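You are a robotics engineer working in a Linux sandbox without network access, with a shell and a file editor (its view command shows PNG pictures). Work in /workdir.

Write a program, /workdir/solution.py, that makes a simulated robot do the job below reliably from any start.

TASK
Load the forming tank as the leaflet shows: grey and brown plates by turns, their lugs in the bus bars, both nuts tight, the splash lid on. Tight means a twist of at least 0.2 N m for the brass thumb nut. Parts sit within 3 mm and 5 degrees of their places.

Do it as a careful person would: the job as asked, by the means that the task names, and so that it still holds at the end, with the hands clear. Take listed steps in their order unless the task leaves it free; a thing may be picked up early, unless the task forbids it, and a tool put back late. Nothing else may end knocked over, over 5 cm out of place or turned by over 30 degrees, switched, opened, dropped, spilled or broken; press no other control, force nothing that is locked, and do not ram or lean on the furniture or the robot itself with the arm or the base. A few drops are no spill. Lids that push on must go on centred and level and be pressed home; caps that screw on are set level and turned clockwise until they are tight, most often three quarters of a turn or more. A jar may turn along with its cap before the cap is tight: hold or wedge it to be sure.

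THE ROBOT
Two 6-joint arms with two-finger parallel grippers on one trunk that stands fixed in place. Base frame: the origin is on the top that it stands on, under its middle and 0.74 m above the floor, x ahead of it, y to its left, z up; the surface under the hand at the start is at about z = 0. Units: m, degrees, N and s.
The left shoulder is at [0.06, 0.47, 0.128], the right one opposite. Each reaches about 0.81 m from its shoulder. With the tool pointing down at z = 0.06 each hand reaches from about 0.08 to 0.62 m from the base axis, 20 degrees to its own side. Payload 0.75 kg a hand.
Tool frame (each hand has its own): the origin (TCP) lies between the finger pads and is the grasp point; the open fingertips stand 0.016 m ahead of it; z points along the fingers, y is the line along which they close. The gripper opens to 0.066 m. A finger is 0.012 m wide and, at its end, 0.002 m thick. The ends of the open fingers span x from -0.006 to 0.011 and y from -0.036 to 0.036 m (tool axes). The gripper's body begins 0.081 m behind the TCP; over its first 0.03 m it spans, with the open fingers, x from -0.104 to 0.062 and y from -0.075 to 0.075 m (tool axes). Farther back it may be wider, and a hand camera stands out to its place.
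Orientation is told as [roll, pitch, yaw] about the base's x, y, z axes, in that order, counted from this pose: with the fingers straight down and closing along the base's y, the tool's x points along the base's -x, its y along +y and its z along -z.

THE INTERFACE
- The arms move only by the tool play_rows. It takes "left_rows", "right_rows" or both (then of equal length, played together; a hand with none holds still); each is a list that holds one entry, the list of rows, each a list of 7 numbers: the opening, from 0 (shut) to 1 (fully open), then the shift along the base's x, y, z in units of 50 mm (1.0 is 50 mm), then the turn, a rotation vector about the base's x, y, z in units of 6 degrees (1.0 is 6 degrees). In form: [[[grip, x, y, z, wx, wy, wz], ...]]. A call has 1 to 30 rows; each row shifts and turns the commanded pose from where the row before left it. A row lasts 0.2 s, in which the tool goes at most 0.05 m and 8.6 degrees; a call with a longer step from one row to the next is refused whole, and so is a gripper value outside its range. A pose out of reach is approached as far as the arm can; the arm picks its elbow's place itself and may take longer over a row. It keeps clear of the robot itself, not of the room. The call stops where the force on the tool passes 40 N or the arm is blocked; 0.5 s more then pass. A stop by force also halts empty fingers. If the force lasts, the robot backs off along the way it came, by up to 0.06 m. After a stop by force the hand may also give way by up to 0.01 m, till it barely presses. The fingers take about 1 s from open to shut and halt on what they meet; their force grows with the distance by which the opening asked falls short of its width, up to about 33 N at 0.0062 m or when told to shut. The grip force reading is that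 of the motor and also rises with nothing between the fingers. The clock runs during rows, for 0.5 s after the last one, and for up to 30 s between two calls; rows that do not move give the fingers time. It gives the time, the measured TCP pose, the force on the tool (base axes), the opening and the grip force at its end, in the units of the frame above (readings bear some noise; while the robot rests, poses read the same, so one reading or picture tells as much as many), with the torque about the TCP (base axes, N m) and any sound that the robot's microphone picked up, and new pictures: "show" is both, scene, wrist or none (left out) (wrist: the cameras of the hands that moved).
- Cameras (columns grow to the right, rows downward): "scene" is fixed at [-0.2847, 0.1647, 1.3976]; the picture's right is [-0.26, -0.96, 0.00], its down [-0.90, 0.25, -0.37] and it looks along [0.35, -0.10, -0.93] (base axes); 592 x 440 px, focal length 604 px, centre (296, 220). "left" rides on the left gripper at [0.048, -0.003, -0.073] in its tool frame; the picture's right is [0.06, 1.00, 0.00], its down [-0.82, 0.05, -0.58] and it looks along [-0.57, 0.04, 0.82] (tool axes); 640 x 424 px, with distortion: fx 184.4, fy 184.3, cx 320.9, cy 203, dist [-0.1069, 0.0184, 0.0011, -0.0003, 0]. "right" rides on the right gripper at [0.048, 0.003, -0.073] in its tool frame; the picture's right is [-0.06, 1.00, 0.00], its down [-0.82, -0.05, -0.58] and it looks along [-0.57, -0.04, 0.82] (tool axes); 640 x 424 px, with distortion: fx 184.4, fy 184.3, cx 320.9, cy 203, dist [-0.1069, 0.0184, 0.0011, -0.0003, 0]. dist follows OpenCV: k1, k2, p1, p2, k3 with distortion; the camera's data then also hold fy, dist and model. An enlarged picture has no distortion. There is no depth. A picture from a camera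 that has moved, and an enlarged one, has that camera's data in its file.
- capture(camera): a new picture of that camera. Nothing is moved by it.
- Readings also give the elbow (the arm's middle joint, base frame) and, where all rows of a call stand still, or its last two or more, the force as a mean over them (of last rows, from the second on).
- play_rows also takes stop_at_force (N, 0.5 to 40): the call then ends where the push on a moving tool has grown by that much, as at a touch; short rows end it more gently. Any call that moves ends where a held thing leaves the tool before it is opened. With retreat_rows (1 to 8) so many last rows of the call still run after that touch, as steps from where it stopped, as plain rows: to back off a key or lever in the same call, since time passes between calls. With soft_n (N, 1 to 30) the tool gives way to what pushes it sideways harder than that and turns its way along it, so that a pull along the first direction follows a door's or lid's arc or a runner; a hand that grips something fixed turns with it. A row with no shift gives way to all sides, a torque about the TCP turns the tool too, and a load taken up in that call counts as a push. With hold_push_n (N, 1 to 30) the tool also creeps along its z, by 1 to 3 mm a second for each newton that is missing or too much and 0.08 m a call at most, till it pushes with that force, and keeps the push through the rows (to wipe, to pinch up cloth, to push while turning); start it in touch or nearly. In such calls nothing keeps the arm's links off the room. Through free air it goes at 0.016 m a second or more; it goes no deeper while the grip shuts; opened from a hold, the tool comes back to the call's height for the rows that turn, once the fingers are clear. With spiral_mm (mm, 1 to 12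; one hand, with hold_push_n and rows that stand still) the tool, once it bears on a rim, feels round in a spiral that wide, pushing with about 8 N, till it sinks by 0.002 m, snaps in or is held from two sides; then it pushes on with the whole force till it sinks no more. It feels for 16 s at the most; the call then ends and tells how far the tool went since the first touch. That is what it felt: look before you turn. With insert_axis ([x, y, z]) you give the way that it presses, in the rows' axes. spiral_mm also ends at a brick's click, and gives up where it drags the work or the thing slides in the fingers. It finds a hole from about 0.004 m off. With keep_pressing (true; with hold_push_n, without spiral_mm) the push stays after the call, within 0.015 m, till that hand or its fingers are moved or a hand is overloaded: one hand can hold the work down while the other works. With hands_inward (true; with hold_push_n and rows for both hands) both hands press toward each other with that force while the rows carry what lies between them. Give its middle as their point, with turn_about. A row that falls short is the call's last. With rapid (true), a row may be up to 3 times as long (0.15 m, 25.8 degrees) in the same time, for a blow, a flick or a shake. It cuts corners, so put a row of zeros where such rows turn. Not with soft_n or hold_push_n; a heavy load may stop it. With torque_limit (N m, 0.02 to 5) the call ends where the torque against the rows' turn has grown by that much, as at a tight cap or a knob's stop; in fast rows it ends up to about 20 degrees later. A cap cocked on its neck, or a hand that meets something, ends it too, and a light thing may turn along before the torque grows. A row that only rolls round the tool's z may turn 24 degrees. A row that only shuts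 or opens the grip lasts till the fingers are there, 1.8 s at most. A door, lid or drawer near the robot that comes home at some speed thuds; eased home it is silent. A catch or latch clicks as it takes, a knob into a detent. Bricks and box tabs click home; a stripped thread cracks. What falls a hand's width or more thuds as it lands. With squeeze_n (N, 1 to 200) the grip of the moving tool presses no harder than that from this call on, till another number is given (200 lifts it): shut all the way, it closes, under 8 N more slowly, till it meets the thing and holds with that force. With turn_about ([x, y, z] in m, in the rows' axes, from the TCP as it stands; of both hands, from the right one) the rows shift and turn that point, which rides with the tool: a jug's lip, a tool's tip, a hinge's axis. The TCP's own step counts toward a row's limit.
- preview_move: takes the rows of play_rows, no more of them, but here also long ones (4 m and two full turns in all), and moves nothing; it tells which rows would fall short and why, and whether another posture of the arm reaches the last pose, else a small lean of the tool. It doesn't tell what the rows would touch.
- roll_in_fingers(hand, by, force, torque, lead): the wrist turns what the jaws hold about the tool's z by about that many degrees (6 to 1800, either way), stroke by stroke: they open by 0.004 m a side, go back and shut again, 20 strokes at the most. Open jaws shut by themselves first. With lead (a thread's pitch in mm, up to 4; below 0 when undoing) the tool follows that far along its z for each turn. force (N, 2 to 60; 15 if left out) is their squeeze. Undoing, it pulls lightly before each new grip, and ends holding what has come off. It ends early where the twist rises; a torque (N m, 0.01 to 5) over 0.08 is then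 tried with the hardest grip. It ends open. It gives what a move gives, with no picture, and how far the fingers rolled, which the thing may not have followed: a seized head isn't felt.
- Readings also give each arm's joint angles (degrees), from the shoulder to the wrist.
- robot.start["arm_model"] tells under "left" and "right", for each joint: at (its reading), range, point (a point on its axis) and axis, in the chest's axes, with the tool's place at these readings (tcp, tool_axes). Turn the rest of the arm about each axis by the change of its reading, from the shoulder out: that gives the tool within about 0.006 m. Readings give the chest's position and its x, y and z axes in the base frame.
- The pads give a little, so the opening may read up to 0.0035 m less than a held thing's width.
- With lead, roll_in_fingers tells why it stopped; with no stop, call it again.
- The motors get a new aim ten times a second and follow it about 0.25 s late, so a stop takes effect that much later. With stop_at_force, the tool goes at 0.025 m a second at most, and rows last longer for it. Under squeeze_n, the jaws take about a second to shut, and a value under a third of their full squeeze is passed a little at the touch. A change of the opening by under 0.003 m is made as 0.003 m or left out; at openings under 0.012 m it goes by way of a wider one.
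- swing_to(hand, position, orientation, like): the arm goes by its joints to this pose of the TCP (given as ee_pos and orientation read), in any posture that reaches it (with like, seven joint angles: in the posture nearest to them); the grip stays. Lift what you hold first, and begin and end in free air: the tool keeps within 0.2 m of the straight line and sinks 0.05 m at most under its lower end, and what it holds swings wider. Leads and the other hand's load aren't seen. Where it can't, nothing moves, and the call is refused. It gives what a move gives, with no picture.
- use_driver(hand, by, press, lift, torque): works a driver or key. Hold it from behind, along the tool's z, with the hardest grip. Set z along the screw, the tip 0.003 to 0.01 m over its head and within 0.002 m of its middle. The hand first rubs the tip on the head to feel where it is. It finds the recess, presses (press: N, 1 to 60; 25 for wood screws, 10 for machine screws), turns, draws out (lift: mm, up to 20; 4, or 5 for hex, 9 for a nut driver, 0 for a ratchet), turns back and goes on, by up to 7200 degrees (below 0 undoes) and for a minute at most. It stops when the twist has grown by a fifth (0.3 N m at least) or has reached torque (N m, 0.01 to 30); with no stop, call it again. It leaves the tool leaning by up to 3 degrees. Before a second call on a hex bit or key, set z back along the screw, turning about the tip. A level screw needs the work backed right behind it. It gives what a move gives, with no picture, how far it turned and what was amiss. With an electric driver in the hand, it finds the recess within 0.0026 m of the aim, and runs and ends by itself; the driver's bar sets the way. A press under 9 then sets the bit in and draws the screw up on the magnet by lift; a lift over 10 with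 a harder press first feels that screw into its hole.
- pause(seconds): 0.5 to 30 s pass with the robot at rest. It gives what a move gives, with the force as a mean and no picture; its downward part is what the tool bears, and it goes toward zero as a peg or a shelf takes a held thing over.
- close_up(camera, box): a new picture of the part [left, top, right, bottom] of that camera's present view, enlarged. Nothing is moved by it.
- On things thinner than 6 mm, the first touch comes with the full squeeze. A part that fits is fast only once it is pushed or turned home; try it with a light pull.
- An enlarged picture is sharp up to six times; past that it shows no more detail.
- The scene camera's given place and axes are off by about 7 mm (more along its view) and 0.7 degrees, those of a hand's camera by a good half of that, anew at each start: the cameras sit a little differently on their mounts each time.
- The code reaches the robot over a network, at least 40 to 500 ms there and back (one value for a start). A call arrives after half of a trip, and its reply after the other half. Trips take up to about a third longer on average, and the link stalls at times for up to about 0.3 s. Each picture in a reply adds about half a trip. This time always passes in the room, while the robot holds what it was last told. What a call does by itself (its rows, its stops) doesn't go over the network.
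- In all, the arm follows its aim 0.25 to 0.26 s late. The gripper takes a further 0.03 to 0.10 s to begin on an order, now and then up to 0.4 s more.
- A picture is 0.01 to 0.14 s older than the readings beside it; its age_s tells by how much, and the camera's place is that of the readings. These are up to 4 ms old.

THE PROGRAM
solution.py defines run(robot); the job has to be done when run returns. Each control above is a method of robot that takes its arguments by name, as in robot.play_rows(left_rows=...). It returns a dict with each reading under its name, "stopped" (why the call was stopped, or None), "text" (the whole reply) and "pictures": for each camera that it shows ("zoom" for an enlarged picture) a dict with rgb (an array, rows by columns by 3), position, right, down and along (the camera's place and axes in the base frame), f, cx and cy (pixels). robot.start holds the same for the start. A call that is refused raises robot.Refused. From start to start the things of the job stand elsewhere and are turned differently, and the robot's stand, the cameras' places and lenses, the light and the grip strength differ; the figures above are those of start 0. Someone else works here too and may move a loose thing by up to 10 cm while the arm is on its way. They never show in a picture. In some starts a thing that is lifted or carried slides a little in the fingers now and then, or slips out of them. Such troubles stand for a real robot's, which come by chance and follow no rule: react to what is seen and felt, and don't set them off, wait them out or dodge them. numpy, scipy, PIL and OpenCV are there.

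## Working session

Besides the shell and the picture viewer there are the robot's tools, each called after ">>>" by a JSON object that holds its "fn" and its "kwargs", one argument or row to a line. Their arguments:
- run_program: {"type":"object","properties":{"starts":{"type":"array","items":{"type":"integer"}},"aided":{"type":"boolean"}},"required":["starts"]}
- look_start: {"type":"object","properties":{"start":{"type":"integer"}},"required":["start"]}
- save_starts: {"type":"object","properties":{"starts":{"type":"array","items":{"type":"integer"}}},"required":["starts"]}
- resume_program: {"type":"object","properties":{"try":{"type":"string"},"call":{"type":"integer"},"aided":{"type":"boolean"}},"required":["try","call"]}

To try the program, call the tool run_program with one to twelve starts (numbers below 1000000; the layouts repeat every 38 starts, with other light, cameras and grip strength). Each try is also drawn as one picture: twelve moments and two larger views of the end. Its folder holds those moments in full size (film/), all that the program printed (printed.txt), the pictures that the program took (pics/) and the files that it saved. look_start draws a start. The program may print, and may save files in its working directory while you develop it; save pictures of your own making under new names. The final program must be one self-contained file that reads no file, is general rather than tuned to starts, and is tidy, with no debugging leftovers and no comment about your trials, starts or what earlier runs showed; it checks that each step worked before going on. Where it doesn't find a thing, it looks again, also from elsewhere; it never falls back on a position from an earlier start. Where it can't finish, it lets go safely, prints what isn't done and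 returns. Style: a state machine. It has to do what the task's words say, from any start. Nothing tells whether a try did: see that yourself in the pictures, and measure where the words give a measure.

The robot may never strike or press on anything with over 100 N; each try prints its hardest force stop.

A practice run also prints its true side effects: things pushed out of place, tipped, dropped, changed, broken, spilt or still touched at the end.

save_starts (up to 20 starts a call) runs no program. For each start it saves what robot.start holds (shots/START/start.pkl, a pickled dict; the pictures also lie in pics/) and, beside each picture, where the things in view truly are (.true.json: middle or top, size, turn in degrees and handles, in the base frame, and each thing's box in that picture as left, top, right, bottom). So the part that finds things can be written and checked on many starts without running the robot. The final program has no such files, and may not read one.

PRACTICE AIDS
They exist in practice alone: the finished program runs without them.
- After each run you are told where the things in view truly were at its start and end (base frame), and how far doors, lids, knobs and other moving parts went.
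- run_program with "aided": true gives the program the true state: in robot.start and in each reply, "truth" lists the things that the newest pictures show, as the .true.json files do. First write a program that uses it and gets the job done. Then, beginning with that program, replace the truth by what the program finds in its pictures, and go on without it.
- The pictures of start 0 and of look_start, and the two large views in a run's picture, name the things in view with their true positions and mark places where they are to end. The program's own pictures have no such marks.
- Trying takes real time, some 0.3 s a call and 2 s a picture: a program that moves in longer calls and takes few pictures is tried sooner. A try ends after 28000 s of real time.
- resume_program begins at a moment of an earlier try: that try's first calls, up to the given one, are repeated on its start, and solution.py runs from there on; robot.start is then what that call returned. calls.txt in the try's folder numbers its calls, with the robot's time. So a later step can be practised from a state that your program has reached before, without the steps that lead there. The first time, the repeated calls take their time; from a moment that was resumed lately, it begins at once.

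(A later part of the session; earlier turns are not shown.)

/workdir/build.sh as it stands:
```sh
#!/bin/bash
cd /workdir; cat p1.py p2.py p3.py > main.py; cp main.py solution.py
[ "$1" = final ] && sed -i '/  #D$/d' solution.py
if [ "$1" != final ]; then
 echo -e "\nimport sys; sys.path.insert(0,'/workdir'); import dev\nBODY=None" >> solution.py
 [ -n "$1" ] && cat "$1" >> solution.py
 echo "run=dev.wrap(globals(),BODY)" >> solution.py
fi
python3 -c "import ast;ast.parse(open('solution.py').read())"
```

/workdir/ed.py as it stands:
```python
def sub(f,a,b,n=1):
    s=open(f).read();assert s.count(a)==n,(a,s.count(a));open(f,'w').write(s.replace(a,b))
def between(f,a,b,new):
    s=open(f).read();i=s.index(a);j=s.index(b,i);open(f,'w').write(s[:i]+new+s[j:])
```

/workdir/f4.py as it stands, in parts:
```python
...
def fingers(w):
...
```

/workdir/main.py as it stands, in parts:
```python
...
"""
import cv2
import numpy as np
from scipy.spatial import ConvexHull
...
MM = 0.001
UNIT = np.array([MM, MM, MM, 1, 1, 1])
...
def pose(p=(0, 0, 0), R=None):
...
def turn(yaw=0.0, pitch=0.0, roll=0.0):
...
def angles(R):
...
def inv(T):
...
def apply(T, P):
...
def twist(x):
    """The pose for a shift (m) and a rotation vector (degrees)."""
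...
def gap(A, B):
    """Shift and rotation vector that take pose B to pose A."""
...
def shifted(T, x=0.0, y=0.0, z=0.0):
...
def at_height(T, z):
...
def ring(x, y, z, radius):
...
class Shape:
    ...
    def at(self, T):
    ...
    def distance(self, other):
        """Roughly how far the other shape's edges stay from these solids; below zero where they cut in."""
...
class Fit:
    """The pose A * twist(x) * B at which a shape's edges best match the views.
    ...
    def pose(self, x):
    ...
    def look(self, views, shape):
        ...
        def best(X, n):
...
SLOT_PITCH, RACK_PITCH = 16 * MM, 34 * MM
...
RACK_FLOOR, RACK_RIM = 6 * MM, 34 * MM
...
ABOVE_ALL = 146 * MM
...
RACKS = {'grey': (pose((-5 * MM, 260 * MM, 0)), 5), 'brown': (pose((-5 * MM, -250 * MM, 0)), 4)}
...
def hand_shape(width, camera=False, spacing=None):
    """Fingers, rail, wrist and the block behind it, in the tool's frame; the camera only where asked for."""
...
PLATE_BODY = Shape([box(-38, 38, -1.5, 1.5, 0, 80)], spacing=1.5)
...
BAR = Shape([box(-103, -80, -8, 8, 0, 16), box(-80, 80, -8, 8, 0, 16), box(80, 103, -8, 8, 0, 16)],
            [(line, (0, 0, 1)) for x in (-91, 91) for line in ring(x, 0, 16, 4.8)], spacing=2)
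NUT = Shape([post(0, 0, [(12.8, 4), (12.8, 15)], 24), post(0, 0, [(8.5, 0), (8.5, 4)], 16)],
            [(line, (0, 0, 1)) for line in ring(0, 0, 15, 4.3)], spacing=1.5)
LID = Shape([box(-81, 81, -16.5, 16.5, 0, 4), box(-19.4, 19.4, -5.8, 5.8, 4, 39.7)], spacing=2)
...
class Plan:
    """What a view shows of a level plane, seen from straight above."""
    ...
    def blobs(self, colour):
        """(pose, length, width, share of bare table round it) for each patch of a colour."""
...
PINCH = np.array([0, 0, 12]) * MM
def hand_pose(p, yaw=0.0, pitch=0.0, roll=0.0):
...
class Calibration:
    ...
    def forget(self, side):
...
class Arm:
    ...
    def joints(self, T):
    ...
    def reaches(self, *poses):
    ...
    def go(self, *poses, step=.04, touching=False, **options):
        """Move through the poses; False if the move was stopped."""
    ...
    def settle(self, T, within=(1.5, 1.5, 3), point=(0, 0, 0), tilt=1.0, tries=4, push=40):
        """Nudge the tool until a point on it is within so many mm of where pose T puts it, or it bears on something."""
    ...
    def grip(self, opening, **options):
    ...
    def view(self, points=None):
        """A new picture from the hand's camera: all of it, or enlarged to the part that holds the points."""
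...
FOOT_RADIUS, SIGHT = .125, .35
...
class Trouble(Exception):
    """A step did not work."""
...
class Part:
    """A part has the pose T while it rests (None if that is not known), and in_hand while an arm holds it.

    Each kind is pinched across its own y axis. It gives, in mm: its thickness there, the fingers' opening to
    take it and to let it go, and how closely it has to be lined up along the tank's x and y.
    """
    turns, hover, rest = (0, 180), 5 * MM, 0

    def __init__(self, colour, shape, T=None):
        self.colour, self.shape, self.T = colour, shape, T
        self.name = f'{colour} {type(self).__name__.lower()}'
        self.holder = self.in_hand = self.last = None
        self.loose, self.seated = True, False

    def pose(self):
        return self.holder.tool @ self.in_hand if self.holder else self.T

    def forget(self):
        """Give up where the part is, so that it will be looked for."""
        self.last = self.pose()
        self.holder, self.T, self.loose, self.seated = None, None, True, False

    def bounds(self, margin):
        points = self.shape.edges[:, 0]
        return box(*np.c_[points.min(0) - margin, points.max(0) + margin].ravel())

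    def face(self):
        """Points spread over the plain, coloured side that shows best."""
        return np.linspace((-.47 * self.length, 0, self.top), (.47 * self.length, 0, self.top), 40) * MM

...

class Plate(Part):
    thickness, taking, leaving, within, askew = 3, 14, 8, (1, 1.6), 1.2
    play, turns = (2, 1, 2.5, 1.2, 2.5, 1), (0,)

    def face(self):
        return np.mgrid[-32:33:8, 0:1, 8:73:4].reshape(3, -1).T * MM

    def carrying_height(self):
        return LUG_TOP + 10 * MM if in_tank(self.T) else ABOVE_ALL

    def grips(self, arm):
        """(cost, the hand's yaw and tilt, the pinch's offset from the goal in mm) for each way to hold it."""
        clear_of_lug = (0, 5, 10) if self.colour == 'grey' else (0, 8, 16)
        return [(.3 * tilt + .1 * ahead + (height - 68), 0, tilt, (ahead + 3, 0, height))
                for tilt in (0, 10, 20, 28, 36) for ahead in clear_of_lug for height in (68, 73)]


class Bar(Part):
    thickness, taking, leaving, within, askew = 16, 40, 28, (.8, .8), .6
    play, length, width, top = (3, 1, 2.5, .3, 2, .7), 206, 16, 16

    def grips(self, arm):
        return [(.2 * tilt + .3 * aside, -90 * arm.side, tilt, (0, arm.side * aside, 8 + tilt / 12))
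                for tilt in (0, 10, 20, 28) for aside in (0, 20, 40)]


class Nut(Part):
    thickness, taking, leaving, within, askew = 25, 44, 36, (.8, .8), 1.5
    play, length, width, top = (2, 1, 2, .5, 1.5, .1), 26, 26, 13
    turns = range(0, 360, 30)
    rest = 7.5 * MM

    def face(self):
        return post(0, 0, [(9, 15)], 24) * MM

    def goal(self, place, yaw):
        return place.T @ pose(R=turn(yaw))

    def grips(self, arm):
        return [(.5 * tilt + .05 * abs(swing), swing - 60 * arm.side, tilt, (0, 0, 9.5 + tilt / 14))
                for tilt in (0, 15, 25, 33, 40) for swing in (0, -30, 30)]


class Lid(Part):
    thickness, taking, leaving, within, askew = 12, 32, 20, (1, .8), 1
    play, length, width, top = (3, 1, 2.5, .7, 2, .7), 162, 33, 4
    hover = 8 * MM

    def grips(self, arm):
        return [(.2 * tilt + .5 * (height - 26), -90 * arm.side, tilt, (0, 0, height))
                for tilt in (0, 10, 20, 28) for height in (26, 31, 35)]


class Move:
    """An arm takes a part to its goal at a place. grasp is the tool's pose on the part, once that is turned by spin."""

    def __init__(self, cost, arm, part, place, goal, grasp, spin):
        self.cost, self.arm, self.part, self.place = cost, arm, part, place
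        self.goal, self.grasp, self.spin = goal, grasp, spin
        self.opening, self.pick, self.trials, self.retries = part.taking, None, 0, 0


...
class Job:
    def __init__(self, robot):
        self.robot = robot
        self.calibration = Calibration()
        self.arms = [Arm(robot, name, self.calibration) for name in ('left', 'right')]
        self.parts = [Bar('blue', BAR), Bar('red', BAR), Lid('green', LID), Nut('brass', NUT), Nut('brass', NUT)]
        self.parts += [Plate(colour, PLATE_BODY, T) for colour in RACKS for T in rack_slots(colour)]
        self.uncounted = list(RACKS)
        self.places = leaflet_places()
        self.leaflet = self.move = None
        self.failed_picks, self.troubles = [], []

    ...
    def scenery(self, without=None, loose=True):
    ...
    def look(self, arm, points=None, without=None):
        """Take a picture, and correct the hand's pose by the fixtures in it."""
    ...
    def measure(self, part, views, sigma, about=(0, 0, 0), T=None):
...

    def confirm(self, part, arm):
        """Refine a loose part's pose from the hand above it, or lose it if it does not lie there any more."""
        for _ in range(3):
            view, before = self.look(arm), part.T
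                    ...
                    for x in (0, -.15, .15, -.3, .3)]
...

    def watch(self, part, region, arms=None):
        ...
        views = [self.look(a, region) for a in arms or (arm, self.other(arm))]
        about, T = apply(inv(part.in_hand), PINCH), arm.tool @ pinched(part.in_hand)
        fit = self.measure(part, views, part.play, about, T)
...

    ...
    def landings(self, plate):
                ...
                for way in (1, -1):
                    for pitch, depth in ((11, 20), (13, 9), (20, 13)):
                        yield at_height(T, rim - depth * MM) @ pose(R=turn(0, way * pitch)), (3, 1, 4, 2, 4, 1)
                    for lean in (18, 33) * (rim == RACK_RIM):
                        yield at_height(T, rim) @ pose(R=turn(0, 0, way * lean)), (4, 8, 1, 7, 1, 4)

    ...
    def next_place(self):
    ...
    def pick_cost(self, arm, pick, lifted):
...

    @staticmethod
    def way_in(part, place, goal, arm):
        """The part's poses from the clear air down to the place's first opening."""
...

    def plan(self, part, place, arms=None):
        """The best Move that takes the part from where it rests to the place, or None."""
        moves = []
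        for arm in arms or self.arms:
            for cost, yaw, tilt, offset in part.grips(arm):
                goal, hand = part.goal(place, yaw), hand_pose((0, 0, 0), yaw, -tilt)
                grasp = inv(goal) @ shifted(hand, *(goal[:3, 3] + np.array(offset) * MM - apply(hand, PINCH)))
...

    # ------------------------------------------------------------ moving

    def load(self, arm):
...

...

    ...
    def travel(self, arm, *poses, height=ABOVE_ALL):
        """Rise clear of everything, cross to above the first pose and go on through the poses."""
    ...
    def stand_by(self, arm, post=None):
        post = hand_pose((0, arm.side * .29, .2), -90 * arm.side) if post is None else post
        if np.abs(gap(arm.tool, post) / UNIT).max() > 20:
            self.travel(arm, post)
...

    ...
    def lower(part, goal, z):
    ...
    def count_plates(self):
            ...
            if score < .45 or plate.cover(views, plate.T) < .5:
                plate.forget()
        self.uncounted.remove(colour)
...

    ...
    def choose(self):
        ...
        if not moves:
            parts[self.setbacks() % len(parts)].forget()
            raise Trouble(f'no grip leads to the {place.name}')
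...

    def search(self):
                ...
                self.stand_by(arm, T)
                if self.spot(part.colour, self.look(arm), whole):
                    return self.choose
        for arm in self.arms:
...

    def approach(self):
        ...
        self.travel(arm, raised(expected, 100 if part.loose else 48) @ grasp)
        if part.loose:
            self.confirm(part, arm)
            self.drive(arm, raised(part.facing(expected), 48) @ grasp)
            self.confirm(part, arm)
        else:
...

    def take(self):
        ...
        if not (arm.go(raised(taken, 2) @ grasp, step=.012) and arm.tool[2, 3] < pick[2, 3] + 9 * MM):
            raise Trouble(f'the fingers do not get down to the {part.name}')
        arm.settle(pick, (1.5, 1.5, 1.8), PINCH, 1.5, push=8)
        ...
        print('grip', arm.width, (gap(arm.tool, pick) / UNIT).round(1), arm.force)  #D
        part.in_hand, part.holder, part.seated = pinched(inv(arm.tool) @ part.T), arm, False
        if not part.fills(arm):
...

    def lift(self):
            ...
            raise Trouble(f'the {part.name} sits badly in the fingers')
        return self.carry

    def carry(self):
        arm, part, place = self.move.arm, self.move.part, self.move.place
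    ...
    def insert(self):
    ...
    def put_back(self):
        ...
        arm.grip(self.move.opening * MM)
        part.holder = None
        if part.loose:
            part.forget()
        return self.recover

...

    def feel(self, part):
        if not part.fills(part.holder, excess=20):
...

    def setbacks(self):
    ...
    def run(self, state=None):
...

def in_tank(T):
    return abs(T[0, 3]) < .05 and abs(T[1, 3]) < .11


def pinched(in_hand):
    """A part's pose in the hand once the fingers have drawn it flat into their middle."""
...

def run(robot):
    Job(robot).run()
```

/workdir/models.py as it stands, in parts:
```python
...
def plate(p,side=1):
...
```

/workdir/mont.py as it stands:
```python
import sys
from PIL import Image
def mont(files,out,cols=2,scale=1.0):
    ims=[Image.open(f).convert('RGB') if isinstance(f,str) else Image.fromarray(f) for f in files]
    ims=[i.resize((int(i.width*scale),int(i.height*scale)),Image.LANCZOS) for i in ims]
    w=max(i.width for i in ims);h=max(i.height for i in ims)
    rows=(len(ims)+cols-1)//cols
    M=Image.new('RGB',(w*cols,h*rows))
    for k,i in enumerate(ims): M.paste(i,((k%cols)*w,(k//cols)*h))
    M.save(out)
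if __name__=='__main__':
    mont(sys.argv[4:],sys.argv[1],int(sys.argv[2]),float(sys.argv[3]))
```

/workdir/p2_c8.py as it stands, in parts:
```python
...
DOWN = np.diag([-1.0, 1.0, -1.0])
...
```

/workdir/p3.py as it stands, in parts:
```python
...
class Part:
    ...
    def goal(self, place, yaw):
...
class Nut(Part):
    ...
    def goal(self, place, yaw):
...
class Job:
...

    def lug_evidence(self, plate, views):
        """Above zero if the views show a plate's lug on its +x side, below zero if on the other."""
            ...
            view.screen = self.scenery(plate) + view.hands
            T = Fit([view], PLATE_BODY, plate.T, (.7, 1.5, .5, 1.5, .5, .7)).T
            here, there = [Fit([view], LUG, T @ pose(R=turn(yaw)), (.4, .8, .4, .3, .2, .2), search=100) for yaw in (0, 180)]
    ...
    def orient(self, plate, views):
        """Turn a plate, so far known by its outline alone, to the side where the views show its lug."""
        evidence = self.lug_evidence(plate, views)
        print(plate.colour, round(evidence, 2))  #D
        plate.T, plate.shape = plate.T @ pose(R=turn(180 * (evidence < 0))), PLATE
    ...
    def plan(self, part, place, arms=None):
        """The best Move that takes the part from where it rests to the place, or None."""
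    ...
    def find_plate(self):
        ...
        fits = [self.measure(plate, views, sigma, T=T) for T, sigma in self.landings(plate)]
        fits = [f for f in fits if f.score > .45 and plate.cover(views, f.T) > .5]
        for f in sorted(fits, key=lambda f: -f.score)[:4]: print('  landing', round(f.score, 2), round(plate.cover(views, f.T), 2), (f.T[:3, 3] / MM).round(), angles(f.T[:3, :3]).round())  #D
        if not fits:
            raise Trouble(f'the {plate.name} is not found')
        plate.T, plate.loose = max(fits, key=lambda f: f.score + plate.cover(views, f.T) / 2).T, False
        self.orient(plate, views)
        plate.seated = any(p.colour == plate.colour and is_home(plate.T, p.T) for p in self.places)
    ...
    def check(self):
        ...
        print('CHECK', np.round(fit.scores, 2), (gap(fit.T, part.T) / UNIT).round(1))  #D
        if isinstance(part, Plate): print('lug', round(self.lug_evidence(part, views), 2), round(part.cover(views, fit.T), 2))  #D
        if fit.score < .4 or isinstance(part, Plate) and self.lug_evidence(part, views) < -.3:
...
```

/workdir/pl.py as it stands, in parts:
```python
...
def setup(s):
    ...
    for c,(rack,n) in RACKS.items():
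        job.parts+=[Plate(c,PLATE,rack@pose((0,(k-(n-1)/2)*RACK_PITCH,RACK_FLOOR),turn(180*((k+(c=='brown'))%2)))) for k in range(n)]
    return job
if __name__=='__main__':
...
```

```bash
cd /workdir; python3 - <<'E'
from ed import *
sub('p1.py','import cv2\n','from itertools import product\n\nimport cv2\n')
sub('p2.py',"[(line, (0, 0, 1)) for line in ring(0, 0, 15, 4.3)], spacing=1.5)","[(line, (0, 0, up)) for z, up in ((0, -1), (15, 1)) for line in ring(0, 0, z, 4.3)], spacing=1.5)")
f='p3.py'
sub(f,'''    Each kind is pinched across its own y axis. It gives, in mm: its thickness there, the fingers' opening to
    take it and to let it go, and how closely it has to be lined up along the tank's x and y.
    """
    turns, hover, rest = (0, 180), 5 * MM, 0

    def __init__(self, colour, shape, T=None):
        self.colour, self.shape, self.T = colour, shape, T
        self.name = f'{colour} {type(self).__name__.lower()}'
''','''    Each kind gives, in mm: its thickness where it is pinched, the fingers' opening to take it and to let it
    go, how closely it has to be lined up along the tank's x and y, and its play in the fingers.
    """
    turns, hover, rest, stripe = (0, 180), 5 * MM, 0, 0

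    def __init__(self, colour, T=None):
        self.colour, self.name, self.T = colour, f'{colour} {self.noun}', T
''')
sub(f,"return np.linspace((-.47 * self.length, 0, self.top), (.47 * self.length, 0, self.top), 40) * MM",
"return np.linspace(*[(x * self.length, self.stripe, self.top) for x in (-.47, .47)], 40) * MM")
sub(f,"class Plate(Part):\n","class Plate(Part):\n    noun, shape = 'plate', PLATE_BODY\n")
sub(f,"class Bar(Part):\n","class Bar(Part):\n    noun, shape = 'bar', BAR\n")
sub(f,"class Nut(Part):\n","class Nut(Part):\n    noun, shape = 'nut', NUT\n")
sub(f,"class Lid(Part):\n","class Lid(Part):\n    noun, shape = 'lid', LID\n")
sub(f,"class Move:\n",'''class Stray(Part):
    """A part that cannot go to its place as it lies, and is first set upright on an empty rack.

    It has fallen over by `roll` about its x. A hand with one of the `yaws` and `leans` takes it at `pinch`
    (a point of the upright part, in mm) and turns it back by `righting`; it drops the rest of the way.
    """
    turns = (0,)

    def __init__(self, colour, T=None):
        super().__init__(colour, T)
        lie = pose(R=turn(0, 0, -self.roll))
        _, y, z = apply(lie, self.shape.edges[:, 0]).T
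        lie = shifted(lie, y=-(y.min() + y.max()) / 2, z=-z.min())
        self.shape, self.pinch = self.shape.at(lie), apply(lie, np.array(self.pinch) * MM)

    def grasps(self):
        return [pose(self.pinch, turn(0, 0, lean)) @ hand_pose((0, 0, 0), yaw) @ pose(-PINCH - (3.5 * MM, 0, 0))
                for lean in self.leans for yaw in self.yaws]

    def way_upright(self, spot):
        """Its poses from the clear air down to a spot, as it is turned back."""
        way = []
        for share, height in (0, 120), (.4, 80), (.8, 50), (1, 25), (1, 0):
            T = spot @ pose(R=turn(0, 0, share * self.righting)) @ pose(-self.pinch * (0, 1, 1))
            way.append(shifted(T, z=spot[2, 3] + height * MM - apply(T, self.shape.edges[:, 0])[:, 2].min()))
        return way


class BarOnSide(Stray, Bar):
    roll, righting, pinch, yaws, leans = 90, 65, (0, -2.5, 8), (0, 180), (0,)
    leaving, stripe = 24, 5.5

    def cover(self, views, T):
        return super().cover(views, T) - super().cover(views, T @ pose((0, -9 * MM, 0)))


class LidOnSide(Stray, Lid):
    roll, righting, pinch, yaws, leans = 106.7, 82, (35, -11, 2), (0, 180), (-16.7,)
    thickness, taking, leaving, stripe, top = 4, 30, 12, -11.5, 30


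class NutOnRim(Stray, Nut):
    roll, righting, pinch, yaws, leans = 90, 90, (0, 0, 9.5), (90, -90), (-33,)
    play, face = (1, 2, 2, 4, .5, .5), Part.face


class FlippedNut(Stray, Nut):
    roll, righting, pinch, yaws, leans = 180, 90, (0, 0, 7), (90, -90), (-33,)
    play, turns = NutOnRim.play, Nut.turns


WAYS_TO_LIE = {'bar': (Bar, BarOnSide), 'lid': (Lid, LidOnSide), 'nut': (Nut, NutOnRim, FlippedNut)}


class Move:
''')
sub(f,'''        self.parts = [Bar('blue', BAR), Bar('red', BAR), Lid('green', LID), Nut('brass', NUT), Nut('brass', NUT)]
        self.parts += [Plate(colour, PLATE_BODY, T) for''','''        self.parts = [Bar('blue'), Bar('red'), Lid('green'), Nut('brass'), Nut('brass')]
        self.parts += [Plate(colour, T) for''')
sub(f,"self.failed_picks, self.troubles = [], []","self.failed_picks, self.troubles, self.dropped = [], [], set()")
sub(f,"    def confirm(self, part, arm):",'''    def spot_fallen(self, part, arm, view):
        """Look closely at each patch of a dropped part's colour, and note whether and how the part lies there."""
        kinds, found = [kind(part.colour) for kind in WAYS_TO_LIE[part.noun]], []
        others = [p.T for p in self.parts if p.colour == part.colour and p.T is not None]
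        for floor in 0, RACK_RIM:
            for T, length, _, bare in Plan(view, floor + 12 * MM).blobs(part.colour):
                T, away = at_height(T, floor), [np.linalg.norm(gap(T, other)[:2]) for other in (view.T, *others)]
                unknown = away[0] < SIGHT and min(away[1:], default=1) > 20 * MM
                if unknown and abs(length / MM - part.length) < 25 and (on_rack(T) if floor else bare > .4):
                    close = [self.look(arm, apply(T, kinds[0].bounds(25 * MM)))]
                    for kind, yaw in product(kinds, kinds[0].turns):
                        fit = self.measure(kind, close, (6, 6, 1.5, .7, .7, 500 / part.length), T=T @ pose(R=turn(yaw)))
                        cover = kind.cover(close, fit.T)
                        if fit.score > .5 and fit.count > 30 and cover > .45:
                            found.append((fit.score + cover / 2, kind, fit.T))
        for kind in kinds: print('  lies', type(kind).__name__, max([(round(m, 2), *(T[:3, 3] / MM).round(), angles(T[:3, :3])[0].round()) for m, k, T in found if k is kind], default=None))  #D
        if found:
            _, kind, kind.T = max(found, key=lambda f: f[0])
            self.parts[self.parts.index(part)] = kind
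        return found

    def confirm(self, part, arm):''')
sub(f,"arm.tool @ pinched(part.in_hand)","arm.tool @ pinched(part.in_hand, self.move.grasp)")
sub(f,"pinched(inv(arm.tool) @ part.T), arm, False","pinched(inv(arm.tool) @ part.T, grasp), arm, False")
between(f,"def pinched(in_hand):","def run(robot):",'''def pinched(in_hand, grasp):
    """A part's pose in the hand once the fingers have drawn it flat into their middle."""
    flatten = np.degrees(np.cross((in_hand @ grasp)[:3, 1], (0, 1, 0)))
    T = pose(PINCH) @ twist(np.r_[0, 0, 0, flatten]) @ pose(-PINCH) @ in_hand
    return shifted(T, y=-(T @ grasp)[1, 3])


''')
sub(f,"def in_tank(T):",'''def rack_edges():
    """Spots on the racks' tops, clear of the slots, each with its -y toward an edge close by."""
    for rack, slots in RACKS.values():
        half = (slots - 2) * 17
        for x, y, yaw in (0, -half, 0), (20, half - 34, 90), (0, half, 180), (-20, half - 34, -90):
            yield rack @ pose((x * MM, y * MM, RACK_RIM), turn(yaw))


def on_rack(T):
    return any(abs(gap(T, rack)[0]) < .045 and abs(gap(T, rack)[1]) < slots * RACK_PITCH / 2
               for rack, slots in RACKS.values())


def in_tank(T):''')
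sub(f,"    # ------------------------------------------------------------ moving\n",'''    def plan_righting(self, part, place):
        """The best Move that sets a stray part upright on a rack, the hand leaning out over its edge, or None."""
        moves, around = [], self.scenery(part)

        def has_room(T, opening, margin):
            hand = hand_shape(opening * MM, camera=True).at(T)
            return hand.edges[:, 0, 2].min() > 1 * MM and hand.distance(around) > margin

        for arm, grasp in product(self.arms, part.grasps()):
            picks, puts = [], []
            for spin in part.turns:
                T = part.T @ pose(R=turn(spin))
                pick, lifted = T @ grasp, at_height(T, ABOVE_ALL) @ grasp
                if arm.reaches(pick, lifted) and has_room(pick, part.taking, 1.5 * MM):
                    picks.append((self.pick_cost(arm, pick, lifted), spin))
            for spot in rack_edges() if picks else ():
                way = [T @ grasp for T in part.way_upright(spot)]
                if arm.reaches(*way) and has_room(way[-1], part.thickness, -1.5 * MM):
                    swing = abs(np.diff([arm.joints(T) for T in way], axis=0)).max()
                    puts.append((swing / 5 + self.pick_cost(arm, way[-1], way[0]), spot))
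            moves += [Move(20 + a + b, arm, part, place, spot, grasp, spin) for a, spin in picks for b, spot in puts]
        return min((m for m in moves if m.cost < 120), key=lambda m: m.cost, default=None)

    # ------------------------------------------------------------ moving
''')
sub(f,'''or None."""
        moves = []
        for arm in arms or self.arms:''','''or None."""
        if isinstance(part, Stray):
            return self.plan_righting(part, place)
        moves = []
        for arm in arms or self.arms:''')
sub(f,'''                if self.spot(part.colour, self.look(arm), whole):
''','''                view, dropped = self.look(arm), part.colour in self.dropped
                if dropped and self.spot_fallen(part, arm, view) or self.spot(part.colour, view, whole):
''')
sub(f,'''        return self.carry

''','''        return self.set_upright if isinstance(part, Stray) else self.carry

    def set_upright(self):
        """Turn a stray part back on its way down to a rack, and draw the fingers from under it."""
        arm, part = self.move.arm, self.move.part
        *way, goal = [T @ inv(part.in_hand) for T in part.way_upright(self.move.goal)]
        self.travel(arm, *way)
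        self.feel(part)
        self.look(arm)
        arm.settle(way[-1], (2, 2, 3), PINCH, 2)
        arm.go(goal, step=.007, touching=True)
        print('set down', (gap(arm.tool, goal) / UNIT).round(1), arm.force, arm.q)  #D
        arm.grip(part.leaving * MM)
        self.forget(part)
        arm.go(arm.tool @ pose((0, 0, -35 * MM)), step=.01, touching=True)
        self.troubles.append(self.next_place())
        return self.recover

''')
between(f,"    def forget(self):\n","    def bounds(","")
between(f,"    @staticmethod\n    def lose(","    def feel(",'''    def forget(self, part):
        """Give up where a part is, so that it will be looked for."""
        if part.holder:
            self.dropped.add(part.colour)
        part.last = part.pose()
        part.holder, part.T, part.loose, part.seated = None, None, True, False

    def lose(self, part, why):
        self.forget(part)
        raise Trouble(f'the {part.name} {why}')

''')
sub(f,"                plate.forget()","                self.forget(plate)")
sub(f,"parts[self.setbacks() % len(parts)].forget()","self.forget(parts[self.setbacks() % len(parts)])")
sub(f,'''        part.holder = None
        if part.loose:
            part.forget()
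''','''        if part.loose:
            self.forget(part)
        part.holder = None
''')
sub(f,"raise Trouble(f'the fingers do not get down to the {part.name}')","self.lose(part, 'is out of the fingers\\' reach')")
sub(f,"'is out of the fingers\\' reach'","'does not let the fingers get down to it'")
# watcher leans toward the tank
sub(f,"post = hand_pose((0, arm.side * .29, .2), -90 * arm.side) if post is None else post\n        if np.abs(gap(arm.tool, post) / UNIT).max() > 20:",
"post = hand_pose((0, arm.side * .29, .2), -90 * arm.side, -10) if post is None else post\n        if (np.abs(gap(arm.tool, post)) > (.02, .02, .02, 6, 6, 6)).any():")
sub(f,'''                    for pitch, depth in ((11, 20), (13, 9), (20, 13)):
                        yield at_height(T, rim - depth * MM) @ pose(R=turn(0, way * pitch)), (3, 1, 4, 2, 4, 1)
''','''                    for pitch, x, depth in (11, 0, 20), (13, 0, 9), (20, 4, 13), (30, 13, 15), (42, 24, 14):
                        wedged = pose((-way * x * MM, 0, -depth * MM), turn(0, way * pitch))
                        yield at_height(T, rim) @ wedged, (3, 1, 4, 2, 4, 1)
''')
E
grep -n "forget()" p3.py; ./build.sh; python3 - <<'E'
import sys; sys.path.insert(0,'/workdir')
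from main import *
# check wedge geometry: lowest corner should lie between the walls
for way in (1,-1):
  for pitch,x,depth in (20, 4, 13), (30, 13, 15), (42, 24, 14):
    W=pose((-way * x * MM, 0, -depth * MM), turn(0, way * pitch));print(way,pitch,(apply(W,[(-.038,0,0),(.038,0,0)])*1e3).round()[:,::2].ravel())
for k in (BarOnSide,LidOnSide,NutOnRim,FlippedNut):
    p=k('x');print(k.__name__,(p.bounds(0)[[0,-1]]*1e3).round(1).ravel(),(p.pinch*1e3).round(1))
E
```

```text
1 20 [-40.  -0.  32. -26.]
1 30 [-46.   4.  20. -34.]
1 42 [-52.  11.   4. -39.]
-1 20 [-32. -26.  40.  -0.]
-1 30 [-20. -34.  46.   4.]
-1 42 [ -4. -39.  52.  11.]
BarOnSide [-103.   -8.    0.  103.    8.   16.] [ 0.   0.  10.5]
LidOnSide [-81.  -22.2   0.   81.   22.2  32.8] [ 35.  -12.4  26.9]
NutOnRim [-12.8  -7.5   0.   12.8   7.5  25.6] [ 0.   2.  12.8]
FlippedNut [-12.8 -12.8   0.   12.8  12.8  15. ] [ 0. -0.  8.]
```

```bash
cd /workdir; python3 - <<'E'
from ed import *
f='p3.py'
sub(f,"def lug_evidence(self, plate, views):","def lug_evidence(self, plate, views, near):")
sub(f,"T = Fit([view], PLATE_BODY, plate.T, (.7","T = Fit([view], PLATE_BODY, near, (.7")
sub(f,"evidence = self.lug_evidence(plate, views)\n","evidence = self.lug_evidence(plate, views, plate.T)\n")
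sub(f,"self.lug_evidence(part, views)","self.lug_evidence(part, views, part.T)",2)
sub(f,"""        fits = [f for f in fits if f.score > .45 and plate.cover(views, f.T) > .5]
""","""        fits = sorted((f for f in fits if f.score > .45 and plate.cover(views, f.T) > .5), key=lambda f: f.score)[-6:]
""")
sub(f,"""        plate.T, plate.loose = max(fits, key=lambda f: f.score + plate.cover(views, f.T) / 2).T, False
""","""        merits = [f.score + plate.cover(views, f.T) / 2 + abs(self.lug_evidence(plate, views, f.T)) / 5 for f in fits]
        plate.T, plate.loose = fits[np.argmax(merits)].T, False
""")
E
cat > b11.py <<'E'
CK='/workdir/runs/027_start56/ck/0326_choose.pkl'
def BODY(job):
    job.dropped={'blue'}
    st=job.choose
    while not job.places[9].done and len(job.troubles)<9 and st:
        try: st=st()
        except Trouble as e: print('Trouble',e);job.troubles.append(job.next_place());st=job.recover
E
./build.sh b11.py
```

```text
(no output)
```

>>> {"fn": "resume_program", "kwargs": {
  "try": "027_start56",
  "call": 326,
  "aided": true
}}

```text
start 56: the program ran to its end; ended at 499 s after 4 calls; force stops 0; side effects: none; picture: runs/031_start56/film.png
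truly, at the start (base frame, m): small negative plate middle [0.255, 0.356, 0.058], turned -90.0 degrees; small negative plate middle [0.255, 0.325, 0.058], turned 90.0 degrees; small negative plate middle [0.255, 0.288, 0.058], turned -90.0 degrees; small negative plate middle [0.255, 0.254, 0.058], turned 90.0 degrees; small negative plate middle [0.255, 0.223, 0.058], turned -90.0 degrees; small positive plate middle [0.255, -0.171, 0.058], turned -90.0 degrees; small positive plate middle [0.255, -0.202, 0.058], turned 90.0 degrees; small positive plate middle [0.255, -0.239, 0.058], turned -90.0 degrees; small positive plate middle [0.255, -0.273, 0.058], turned 90.0 degrees; red bus bar middle [0.086, -0.301, 0.008], turned -28.0 degrees; blue bus bar middle [0.023, 0.2, 0.008], turned -13.0 degrees; splash lid middle [0.162, 0.002, 0.02], turned -86.0 degrees; brass thumb nut middle [0.216, -0.34, 0.008], turned -152.0 degrees; brass thumb nut middle [0.313, -0.336, 0.008], turned -117.0 degrees; tank leaflet middle [0.522, -0.025, 0.133], turned -100.0 degrees
truly, at the end (base frame, m): small negative plate middle [0.26, 0.03, 0.06], turned -90.0 degrees; small negative plate middle [0.261, 0.094, 0.06], turned -90.0 degrees; small negative plate middle [0.26, -0.035, 0.06], turned -90.0 degrees; small negative plate middle [0.261, 0.062, 0.06], turned -90.0 degrees; small negative plate middle [0.26, -0.003, 0.06], turned -90.0 degrees; small positive plate middle [0.259, 0.014, 0.06], turned 90.0 degrees; small positive plate middle [0.26, 0.046, 0.06], turned 90.0 degrees; small positive plate middle [0.259, -0.018, 0.06], turned 90.0 degrees; small positive plate middle [0.261, 0.078, 0.06], turned 90.0 degrees; red bus bar middle [0.086, -0.301,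 0.008], turned -28.0 degrees; blue bus bar middle [0.032, 0.279, 0.008], turned -23.0 degrees; splash lid middle [0.162, 0.002, 0.02], turned -86.0 degrees; brass thumb nut middle [0.216, -0.34, 0.008], turned -152.0 degrees; brass thumb nut middle [0.313, -0.336, 0.008], turned -117.0 degrees; tank leaflet middle [0.522, -0.025, 0.133], turned -100.0 degrees
Traceback (most recent call last):
  File "/workdir/dev.py", line 77, in run
    (body or G['Job'].run)(job)
    ~~~~~~~~~~~~~~~~~~~~~~^^^^^
  File "solution.py", line 1669, in BODY
    try: st=st()
            ~~^^
  File "/workdir/dev.py", line 72, in g
    def g(s,*a,**k): save(name);return f(s,*a,**k)
                                       ~^^^^^^^^^^
  File "solution.py", line 1364, in choose
    moves = [m for m in (self.plan(p, place) for p in parts) if m]
                        ^^^^^^^^^^^^^^^^^^^^^^^^^^^^^^^^^^^^
  File "solution.py", line 1364, in <genexpr>
    moves = [m for m in (self.plan(p, place) for p in parts) if m]
                         ~~~~~~~~~^^^^^^^^^^
  File "solution.py", line 1119, in plan
    return self.plan_righting(part, place)
           ~~~~~~~~~~~~~~~~~~^^^^^^^^^^^^^
  File "solution.py", line 1177, in plan_righting
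    if arm.reaches(pick, lifted) and has_room(pick, part.taking, 1.5 * MM):
                                     ~~~~~~~~^^^^^^^^^^^^^^^^^^^^^^^^^^^^^
  File "solution.py", line 1170, in has_room
    return hand.edges[:, 0, 2].min() > 1 * MM and hand.distance(around) > margin
           ~~~~~~~~~~~~~~~~~~~~~~~^^
ValueError: zero-size array to reduction operation minimum which has no identity
real 9 s, in calls 7 s, cpu 3 s, calls 4, cal [261.17  31.93  -0.03   0.13  -0.47   0.3   -1.11   0.04   0.27  -0.33  -0.46   0.05   2.22  -1.11  -1.68]
```

```bash
cd /workdir; python3 - <<'E'
from ed import *
f='p3.py'
between(f,"        moves, around = [], self.scenery(part)\n","        for arm, grasp in product",'''        moves, around = [], self.scenery(part)
        opened, shut = [hand_shape(width * MM, camera=True, spacing=12) for width in (part.taking, part.thickness)]

        def has_room(hand, margin):
            return hand.edges[:, 0, 2].min() > 1 * MM and hand.distance(around) > margin

''')
sub(f,"has_room(pick, part.taking, 1.5 * MM)","has_room(opened.at(pick), 1.5 * MM)")
sub(f,"has_room(way[-1], part.thickness, -1.5 * MM)","has_room(shut.at(way[-1]), -1.5 * MM)")
sub(f,"for arm, grasp in product(self.arms, part.grasps()):","for arm, (cost, grasp) in product(self.arms, part.grasps()):")
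sub(f,"Move(20 + a + b,","Move(cost + a + b,")
between(f,"    def grasps(self):","    def way_upright",'''    def grasps(self):
        """(cost, the tool's pose on the part) for each way to hold it."""
        pads = pose(-PINCH - (3.5 * MM, 0, 0))
        return [(20 + .2 * abs(tilt), pose(self.pinch, turn(0, 0, lean)) @ hand_pose((0, 0, 0), yaw, -tilt) @ pads)
                for lean, yaw, tilt in product(self.leans, self.yaws, self.tilts)]

''')
sub(f,"    turns = (0,)\n\n    def __init__","    turns, tilts = (0,), (0, 15, 28, -15)\n\n    def __init__")
sub(f,"play, face = (1, 2, 2, 4, .5, .5), Part.face","play, tilts, face = (1, 2, 2, 4, .5, .5), (0,), Part.face")
sub(f,"play, turns = NutOnRim.play, Nut.turns","play, tilts, turns = NutOnRim.play, (0,), Nut.turns")
E
./build.sh b11.py; cat runs/031_start56/log.txt; cat > pr.py <<'E'
"""offline: righting plans for random positions"""
import sys,time;from pl import *
main.print=lambda *a:None
rng=np.random.default_rng(0)
for kind,idx in ((BarOnSide,0),(BarOnSide,1),(LidOnSide,2),(NutOnRim,3),(FlippedNut,3)):
  out=[];t=time.time()
  for s in map(int,sys.argv[1:]):
    job=setup(s)
    for p in job.places[:9]:
        p.done=True;next(q for q in job.parts if q.colour==p.colour and not in_tank(q.T)).T=p.T
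    old=job.parts[idx]
    if old.T is None: continue
    part=job.parts[idx]=kind(old.colour,old.T@pose(R=turn(rng.choice([0,180]))))
    m=job.plan(part,job.places[9])
    if m:
        way=[T@m.grasp for T in part.way_upright(m.goal)];q=m.arm.joints(way[-1])
        out.append('%d:%s%.0f'%(s,m.arm.name[0],m.cost))
        if s<3: print(kind.__name__,s,m.arm.name,m.goal[:3,3]*1e3,angles(m.goal[:3,:3])[0],angles((part.T@m.grasp)[:3,:3]@DOWN),angles(way[-1][:3,:3]@DOWN),m.arm.joints(way[0]),q)
    else: out.append('%d:NONE'%s)
  print(kind.__name__,' '.join(out),'%.1f s each'%((time.time()-t)/len(out)))
E
sed -i 's/Plate(c,PLATE,rack/Plate(c,rack/' pl.py; sed -i 's/^    return job$/    for p in job.parts[5:]: p.shape=PLATE\n    return job/' pl.py; python3 pr.py $(seq 0 37)
```

```text
[4 498s]   lies Bar None
[4 498s]   lies BarOnSide (np.float64(1.17), np.float64(-227.0), np.float64(249.0), np.float64(-1.0), np.float64(157.0))
BarOnSide 0 left [-25. 277.  34.] -89.99999999999999 [-92.   0.   0.] [-90.   0.  65.] [ 36.5 -14.  114.9  -0.   79.  -53.5] [ 78.8   4.5 158.7 -92.9  62.9  71.4]
BarOnSide 1 left [ 15. 277.  34.] 89.99999999999999 [-116.    0.    0.] [-90.   0. -65.] [ 45.2   3.8  95.1   0.   81.  -44.8] [ 30.2  49.2  69.5  31.5 119.  -59.7]
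BarOnSide 2 left [ 15. 277.  34.] 89.99999999999999 [-148.    0.    0.] [90.  0. 65.] [ 44.3 -10.1 111.2  -0.   79.  134.3] [ 27.2  37.4  93.   26.2 109.8 111.7]
BarOnSide 0:l31 1:l23 2:l25 3:l24 4:l29 5:l28 6:l24 7:l24 8:l31 9:l26 10:l24 11:l24 12:l27 13:l30 14:l28 15:l28 16:l25 17:l29 18:l25 19:l27 20:l24 21:l29 22:l25 23:l25 24:l25 25:l27 26:l25 27:l27 28:l24 29:l25 30:l30 31:l25 32:l24 33:l27 34:l23 35:l25 36:l28 37:l30 0.3 s each
BarOnSide 0 right [  15. -250.   34.] 89.99999999999999 [ 86. -15.  -0.] [76.4 -6.3 65.8] [ 36.8  -4.2 106.   12.8  69.5 -56.7] [ 23.7  43.1  82.2  38.7 109.4 -63. ]
BarOnSide 1 right [  -5. -284.   34.] 0.0 [76. 15. -0.] [13.6  6.3 65.8] [ 20.9  -5.3 107.6   5.3  91.8  20.4] [-12.8  19.9 129.5  53.4  82.9 -56.5]
BarOnSide 2 right [ -25. -250.   34.] -89.99999999999999 [75. 15. -0.] [ 76.4   6.3 -65.8] [ 55.9  -7.6 110.1  -8.3  90.  -33.2] [ 92.2  14.3 140.7 -63.2  75.7  58.8]
BarOnSide 0:r29 1:r29 2:r30 3:r25 4:r25 5:r28 6:r26 7:r29 8:r29 9:r29 10:r27 11:r24 12:r24 13:r25 14:r29 15:r27 16:r24 17:r29 18:r53 19:r24 20:r25 21:r27 22:r29 23:r24 24:r29 25:r25 26:r27 27:r24 28:r24 29:r29 30:r25 31:r27 32:r30 33:r24 34:r24 35:r29 36:r28 37:r24 0.3 s each
LidOnSide 0 left [ 15. 277.  34.] 89.99999999999999 [-107.4   14.4  -17.3] [103.7   6.2  66. ] [ 18.7 -26.1 125.2  10.3  60.8 103. ] [  8.8  37.5  93.7  24.7 110.9 103.3]
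LidOnSide 2 left [ 15. 277.  34.] 89.99999999999999 [-88.    0.   16.7] [-90.    0.  -65.3] [ 49.7 -22.3 120.7 -13.4  71.  -37.1] [ 24.   35.7  96.3  23.1 109.7 -71.3]
LidOnSide 0:l31 1:NONE 2:l25 3:NONE 4:r27 5:l26 6:l27 7:l40 8:l25 9:l25 10:l79 11:NONE 12:l26 13:r35 14:NONE 15:l27 16:NONE 17:NONE 18:l25 19:r28 20:r26 21:NONE 22:NONE 23:r25 24:l26 25:r29 26:NONE 27:NONE 28:l25 29:l27 30:NONE 31:NONE 32:l25 33:NONE 34:r26 35:NONE 36:l30 37:NONE 0.2 s each
NutOnRim 0 right [  15. -250.   34.] 89.99999999999999 [111. -33.  -0.] [ 0. 57.  0.] [ 58.6 -10.1 117.  -32.9  59.   72.4] [ 29.3  43.5  76.2  26.2 111.4  27.2]
NutOnRim 1 right [  15. -250.   34.] 89.99999999999999 [-76. -33.  -0.] [ 0. 57.  0.] [ 44.5 -25.6 130.6 -28.3  53.7  57.2] [ 18.6  36.7  89.4  16.4 108.7  15.8]
NutOnRim 2 right [ -25. -250.   34.] -89.99999999999999 [-43.  33.  -0.] [ -0. -57.   0.] [ 34.3   1.4 104.8  18.2 101.4  33.5] [ 90.3   0.3 152.1 -73.   61.3 148.1]
NutOnRim 0:r29 1:r43 2:r33 3:r28 4:NONE 5:NONE 6:r31 7:r32 8:r56 9:r32 10:NONE 11:r29 12:r29 13:r29 14:NONE 15:NONE 16:r28 17:r109 18:r32 19:r29 20:r27 21:r33 22:r61 23:r29 24:NONE 25:r30 26:NONE 27:r29 28:r29 29:r29 30:r34 31:r29 32:r31 33:NONE 34:r31 35:r31 36:r55 37:r29 0.1 s each
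FlippedNut 0 right [  15. -250.   34.] 89.99999999999999 [111. -33.  -0.] [ 0. 57.  0.] [ 58.6  -9.9 117.7 -33.2  58.2  73. ] [ 29.3  43.1  76.2  26.3 111.8  27.4]
FlippedNut 1 right [  15. -250.   34.] 89.99999999999999 [-76. -33.  -0.] [ 0. 57.  0.] [ 44.5 -25.3 131.4 -28.7  52.8  57.8] [ 18.6  36.3  89.4  16.5 109.1  15.9]
FlippedNut 2 right [ -25. -250.   34.] -89.99999999999999 [-43. -33.  -0.] [-180.   57.    0.] [  34.8    0.6  106.    18.5  100.9 -146.1] [ 91.3   1.  152.2 -72.5  61.5 -30.9]
FlippedNut 0:r28 1:r28 2:r32 3:r28 4:r29 5:r32 6:r31 7:r31 8:r31 9:r31 10:r31 11:r28 12:r29 13:r29 14:r37 15:r34 16:r28 17:r31 18:r32 19:r28 20:r26 21:r29 22:r32 23:r29 24:r52 25:r29 26:r29 27:r28 28:r28 29:r27 30:r47 31:r29 32:r31 33:r29 34:r28 35:r30 36:r32 37:r29 0.2 s each
```

```bash
cd /workdir; python3 - <<'E'
from ed import *
f='p3.py'
between(f,"class Stray(Part):","WAYS_TO_LIE",'''class Stray(Part):
    """A part that cannot go to its place as it lies, and is first set upright on an empty rack.

    It has fallen over by `roll` about its x. A hand with one of the `yaws`, `tilts` and `leans` (about that x)
    takes it at `pinch`, a point of the upright part in mm, and leans over to `last_lean`; the part drops
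    the rest of the way.
    """
    turns, yaws, tilts, last_lean = (0,), (90, -90), (0,), 60

    def __init__(self, colour, T=None):
        super().__init__(colour, T)
        lie = pose(R=turn(0, 0, -self.roll))
        _, y, z = apply(lie, self.shape.edges[:, 0]).T
        lie = shifted(lie, y=-(y.min() + y.max()) / 2, z=-z.min())
        self.shape, self.pinch = self.shape.at(lie), apply(lie, np.array(self.pinch) * MM)

    def grasps(self):
        """(cost, the tool's pose on the part) for each way to hold it; the first of the leans is the best."""
        return [(20 + .2 * abs(tilt) + 5 * self.leans.index(lean),
                 pose(self.pinch, turn(0, 0, lean)) @ hand_pose((0, 0, 0), yaw, -tilt) @ pose(-PINCH - (3.5 * MM, 0, 0)))
                for lean, yaw, tilt in product(self.leans, self.yaws, self.tilts)]

    def way_upright(self, spot, grasp):
        """Its poses from the clear air down to a spot, as it is turned back."""
        way, lean = [], np.degrees(np.arctan2(grasp[1, 2], -grasp[2, 2]))
        for share, height in (0, 120), (.4, 80), (.8, 50), (1, 25), (1, 0):
            T = spot @ pose(R=turn(0, 0, share * min(self.roll, self.last_lean - lean))) @ pose(-self.pinch * (0, 1, 1))
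            way.append(shifted(T, z=spot[2, 3] + height * MM - apply(T, self.shape.edges[:, 0])[:, 2].min()))
        return way


class BarOnSide(Stray, Bar):
    roll, pinch, leans, last_lean = 90, (0, -2.5, 8), (0,), 65
    yaws, tilts, leaving, stripe = (0, 180), (0, 15, 28, -15), 24, 5.5

    def cover(self, views, T):
        return super().cover(views, T) - super().cover(views, T @ pose((0, -9 * MM, 0)))


class LidOnSide(Stray, Lid):
    roll, pinch, leans = 106.7, (0, 0, 22), (-30, -15)
    thickness, taking, leaving, stripe, top = 38.8, 60, 52, -11.5, 30
    play = 1, 3, 2.5, 4, .7, .7


class NutOnRim(Stray, Nut):
    roll, pinch, leans = 90, (0, 0, 9.5), (-30, -15, 0)
    play, face = (1, 2, 2, 4, .5, .5), Part.face


class FlippedNut(Stray, Nut):
    roll, pinch, leans = 180, (0, 0, 7), (-30,)
    play, turns = NutOnRim.play, Nut.turns


''')
sub(f,"part.way_upright(spot)]","part.way_upright(spot, grasp)]")
sub(f,"part.way_upright(self.move.goal)]","part.way_upright(self.move.goal, self.move.grasp)]")
sub('pr.py',"way_upright(m.goal)","way_upright(m.goal,m.grasp)")
sub('pr.py',"((BarOnSide,0),(BarOnSide,1),","(")
sub('pr.py',"if s<3","if s<0")
E
./build.sh b11.py; python3 pr.py $(seq 0 37)
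```

```text
LidOnSide 0:l30 1:NONE 2:NONE 3:NONE 4:NONE 5:l34 6:l45 7:l30 8:l31 9:l27 10:NONE 11:l28 12:r30 13:NONE 14:l28 15:r29 16:l30 17:l31 18:l30 19:r30 20:r30 21:r28 22:l33 23:NONE 24:NONE 25:r29 26:l27 27:NONE 28:l27 29:l30 30:NONE 31:NONE 32:NONE 33:r27 34:NONE 35:l27 36:l42 37:NONE 0.2 s each
NutOnRim 0:r29 1:r28 2:r33 3:r33 4:r29 5:r91 6:r37 7:r32 8:r39 9:r32 10:r45 11:r29 12:r29 13:r33 14:r82 15:r77 16:r28 17:r72 18:r37 19:r29 20:r28 21:r32 22:NONE 23:r35 24:NONE 25:r36 26:r39 27:r33 28:r29 29:r29 30:NONE 31:r44 32:r36 33:r29 34:r28 35:r33 36:r32 37:r29 0.2 s each
FlippedNut 0:r27 1:r27 2:r31 3:r27 4:r29 5:r32 6:r31 7:r32 8:r32 9:r31 10:r32 11:r27 12:r28 13:r29 14:r32 15:r29 16:r27 17:r32 18:r32 19:r27 20:r25 21:r29 22:r33 23:r28 24:r46 25:r29 26:r29 27:r27 28:r29 29:r27 30:r33 31:r29 32:r31 33:r28 34:r28 35:r31 36:r32 37:r28 0.3 s each
```

>>> {"fn": "resume_program", "kwargs": {
  "try": "027_start56",
  "call": 326,
  "aided": true
}}

```text
start 56: the program ran to its end; ended at 574 s after 57 calls; force stops 0; side effects: none; picture: runs/032_start56/film.png
truly, at the start (base frame, m): small negative plate middle [0.255, 0.356, 0.058], turned -90.0 degrees; small negative plate middle [0.255, 0.325, 0.058], turned 90.0 degrees; small negative plate middle [0.255, 0.288, 0.058], turned -90.0 degrees; small negative plate middle [0.255, 0.254, 0.058], turned 90.0 degrees; small negative plate middle [0.255, 0.223, 0.058], turned -90.0 degrees; small positive plate middle [0.255, -0.171, 0.058], turned -90.0 degrees; small positive plate middle [0.255, -0.202, 0.058], turned 90.0 degrees; small positive plate middle [0.255, -0.239, 0.058], turned -90.0 degrees; small positive plate middle [0.255, -0.273, 0.058], turned 90.0 degrees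; red bus bar middle [0.086, -0.301, 0.008], turned -28.0 degrees; blue bus bar middle [0.023, 0.2, 0.008], turned -13.0 degrees; splash lid middle [0.162, 0.002, 0.02], turned -86.0 degrees; brass thumb nut middle [0.216, -0.34, 0.008], turned -152.0 degrees; brass thumb nut middle [0.313, -0.336, 0.008], turned -117.0 degrees; tank leaflet middle [0.522, -0.025, 0.133], turned -100.0 degrees
truly, at the end (base frame, m): small negative plate middle [0.26, 0.03, 0.06], turned -90.0 degrees; small negative plate middle [0.261, 0.094, 0.06], turned -90.0 degrees; small negative plate middle [0.26, -0.035, 0.06], turned -90.0 degrees; small negative plate middle [0.261, 0.062, 0.06], turned -90.0 degrees; small negative plate middle [0.26, -0.003, 0.06], turned -90.0 degrees; small positive plate middle [0.259, 0.014, 0.06], turned 90.0 degrees; small positive plate middle [0.26, 0.046, 0.06], turned 90.0 degrees; small positive plate middle [0.259, -0.018, 0.06], turned 90.0 degrees; small positive plate middle [0.261, 0.078, 0.06], turned 90.0 degrees; red bus bar middle [0.086, -0.301, 0.008], turned -28.0 degrees; blue bus bar middle [0.287, 0.03, 0.111], turned -90.0 degrees; splash lid middle [0.162, 0.002, 0.02], turned -86.0 degrees; brass thumb nut middle [0.216, -0.34, 0.008], turned -152.0 degrees; brass thumb nut middle [0.313, -0.336, 0.008], turned -117.0 degrees; tank leaflet middle [0.522, -0.025, 0.133], turned -100.0 degrees
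[41 554s] SLID 3.5 0.78 0.83 [-4.7 -0.  -1.1  0.  -0.3 -0.2]
real 130 s, in calls 115 s, cpu 16 s, calls 57, cal [260.9   31.83   0.01   0.19  -0.24   0.19  -1.09  -0.11   0.3   -0.41  -0.54   0.03   2.24  -1.07  -1.71]
```

```bash
cd /workdir; R=runs/032_start56; cat $R/log.txt | cut -c1-170; ls $R/fits | tr '\n' ' '; python3 mont.py v/a.png 4 0.62 $(ls $R/fits/*.jpg | head -12)
```

```text
[4 498s]   lies Bar None
[4 498s]   lies BarOnSide (np.float64(1.17), np.float64(-227.0), np.float64(249.0), np.float64(-0.0), np.float64(157.0))
[4 498s] MOVE left blue bar -> blue bar 30.4 [-90.  15.   0.] 0 40
[6 503s] confirm [0.82 0.68 0.63 0.57 0.65] [0.8  0.8  0.8  0.55 0.7 ] [-0.4  0.2  0.5  0.   0.  -0.2]
[8 505s] confirm [0.83 0.7  0.77 0.62 0.81] [0.8  0.8  0.89 0.65 0.85] [-0.1  0.3  0.4 -0.  -0.  -0.1]
[12 512s] grip 0.0158 [-0.7 -0.2 -0.2  0.1  0.1 -0. ] [-0.1 -1.2  8.4]
[16 516s] lifted 0.86 [ 2.6  0.1 -0.9 -0.   0.5  0.1]
[16 516s] detour [-0.04  0.2   0.17]
[21 528s] set down [-0.7  0.8  0.7 -0.2  0.   0.1] [ 0.3 -1.   4. ] [ 28.1  37.1  94.7  13.2 113.2 -73.8]
[30 539s]   lies Bar (np.float64(1.34), np.float64(23.0), np.float64(279.0), np.float64(34.0), np.float64(-89.0))
[30 539s]   lies BarOnSide None
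[30 539s] MOVE left blue bar -> blue bar 0.0 [-90.   0.   0.] 180 40
[32 543s] confirm [0.84 0.73 0.69 0.73 0.56] [0.95 0.94 0.9  0.96 0.75] [-0.5 -0.5 -0.4  0.2 -0.  -0.1]
[34 545s] confirm [0.85 0.74 0.67 0.68 0.53] [1.   1.   0.9  1.   0.75] [ 0.  -0.2  0.  -0.  -0.   0. ]
[37 551s] grip 0.016 [-0.5  0.7  0.  -0.1  0.2  0.2] [ 1.6 -1.   5.3]
[41 554s] SLID 3.5 0.78 0.83 [-4.7 -0.  -1.1  0.  -0.3 -0.2]
[41 554s] lifted 0.83 [ 5.5  0.   1.1 -0.   0.5  0.2]
[45 561s] miss [-2.7  4.1  2.1 -0.4 -0.2  0.1]
[49 565s] miss [-0.1 -0.5 -0.1  0.1  0.1 -0.3]
[50 568s] lower 119 [ 1.   0.1  0.7 -0.  -0.1 -0.1] [ 3.9 -8.6 -3. ]
[52 568s] entered [ 0.4 -0.3 -9.7 -0.2  0.1 -0.2] -9.3
[57 573s] CHECK [0.82 0.71] [-0.3  0.3  0.  -0.2 -0.4 -0.3]
0003.jpg 0004.jpg 0006.jpg 0008.jpg 0016.jpg 0019.jpg 0029.jpg 0030.jpg 0032.jpg 0034.jpg 0041.jpg 0044.jpg 0045.jpg 0048.jpg 0049.jpg 0051.jpg 0052.jpg 0056.jpg 0057.jpg 
```

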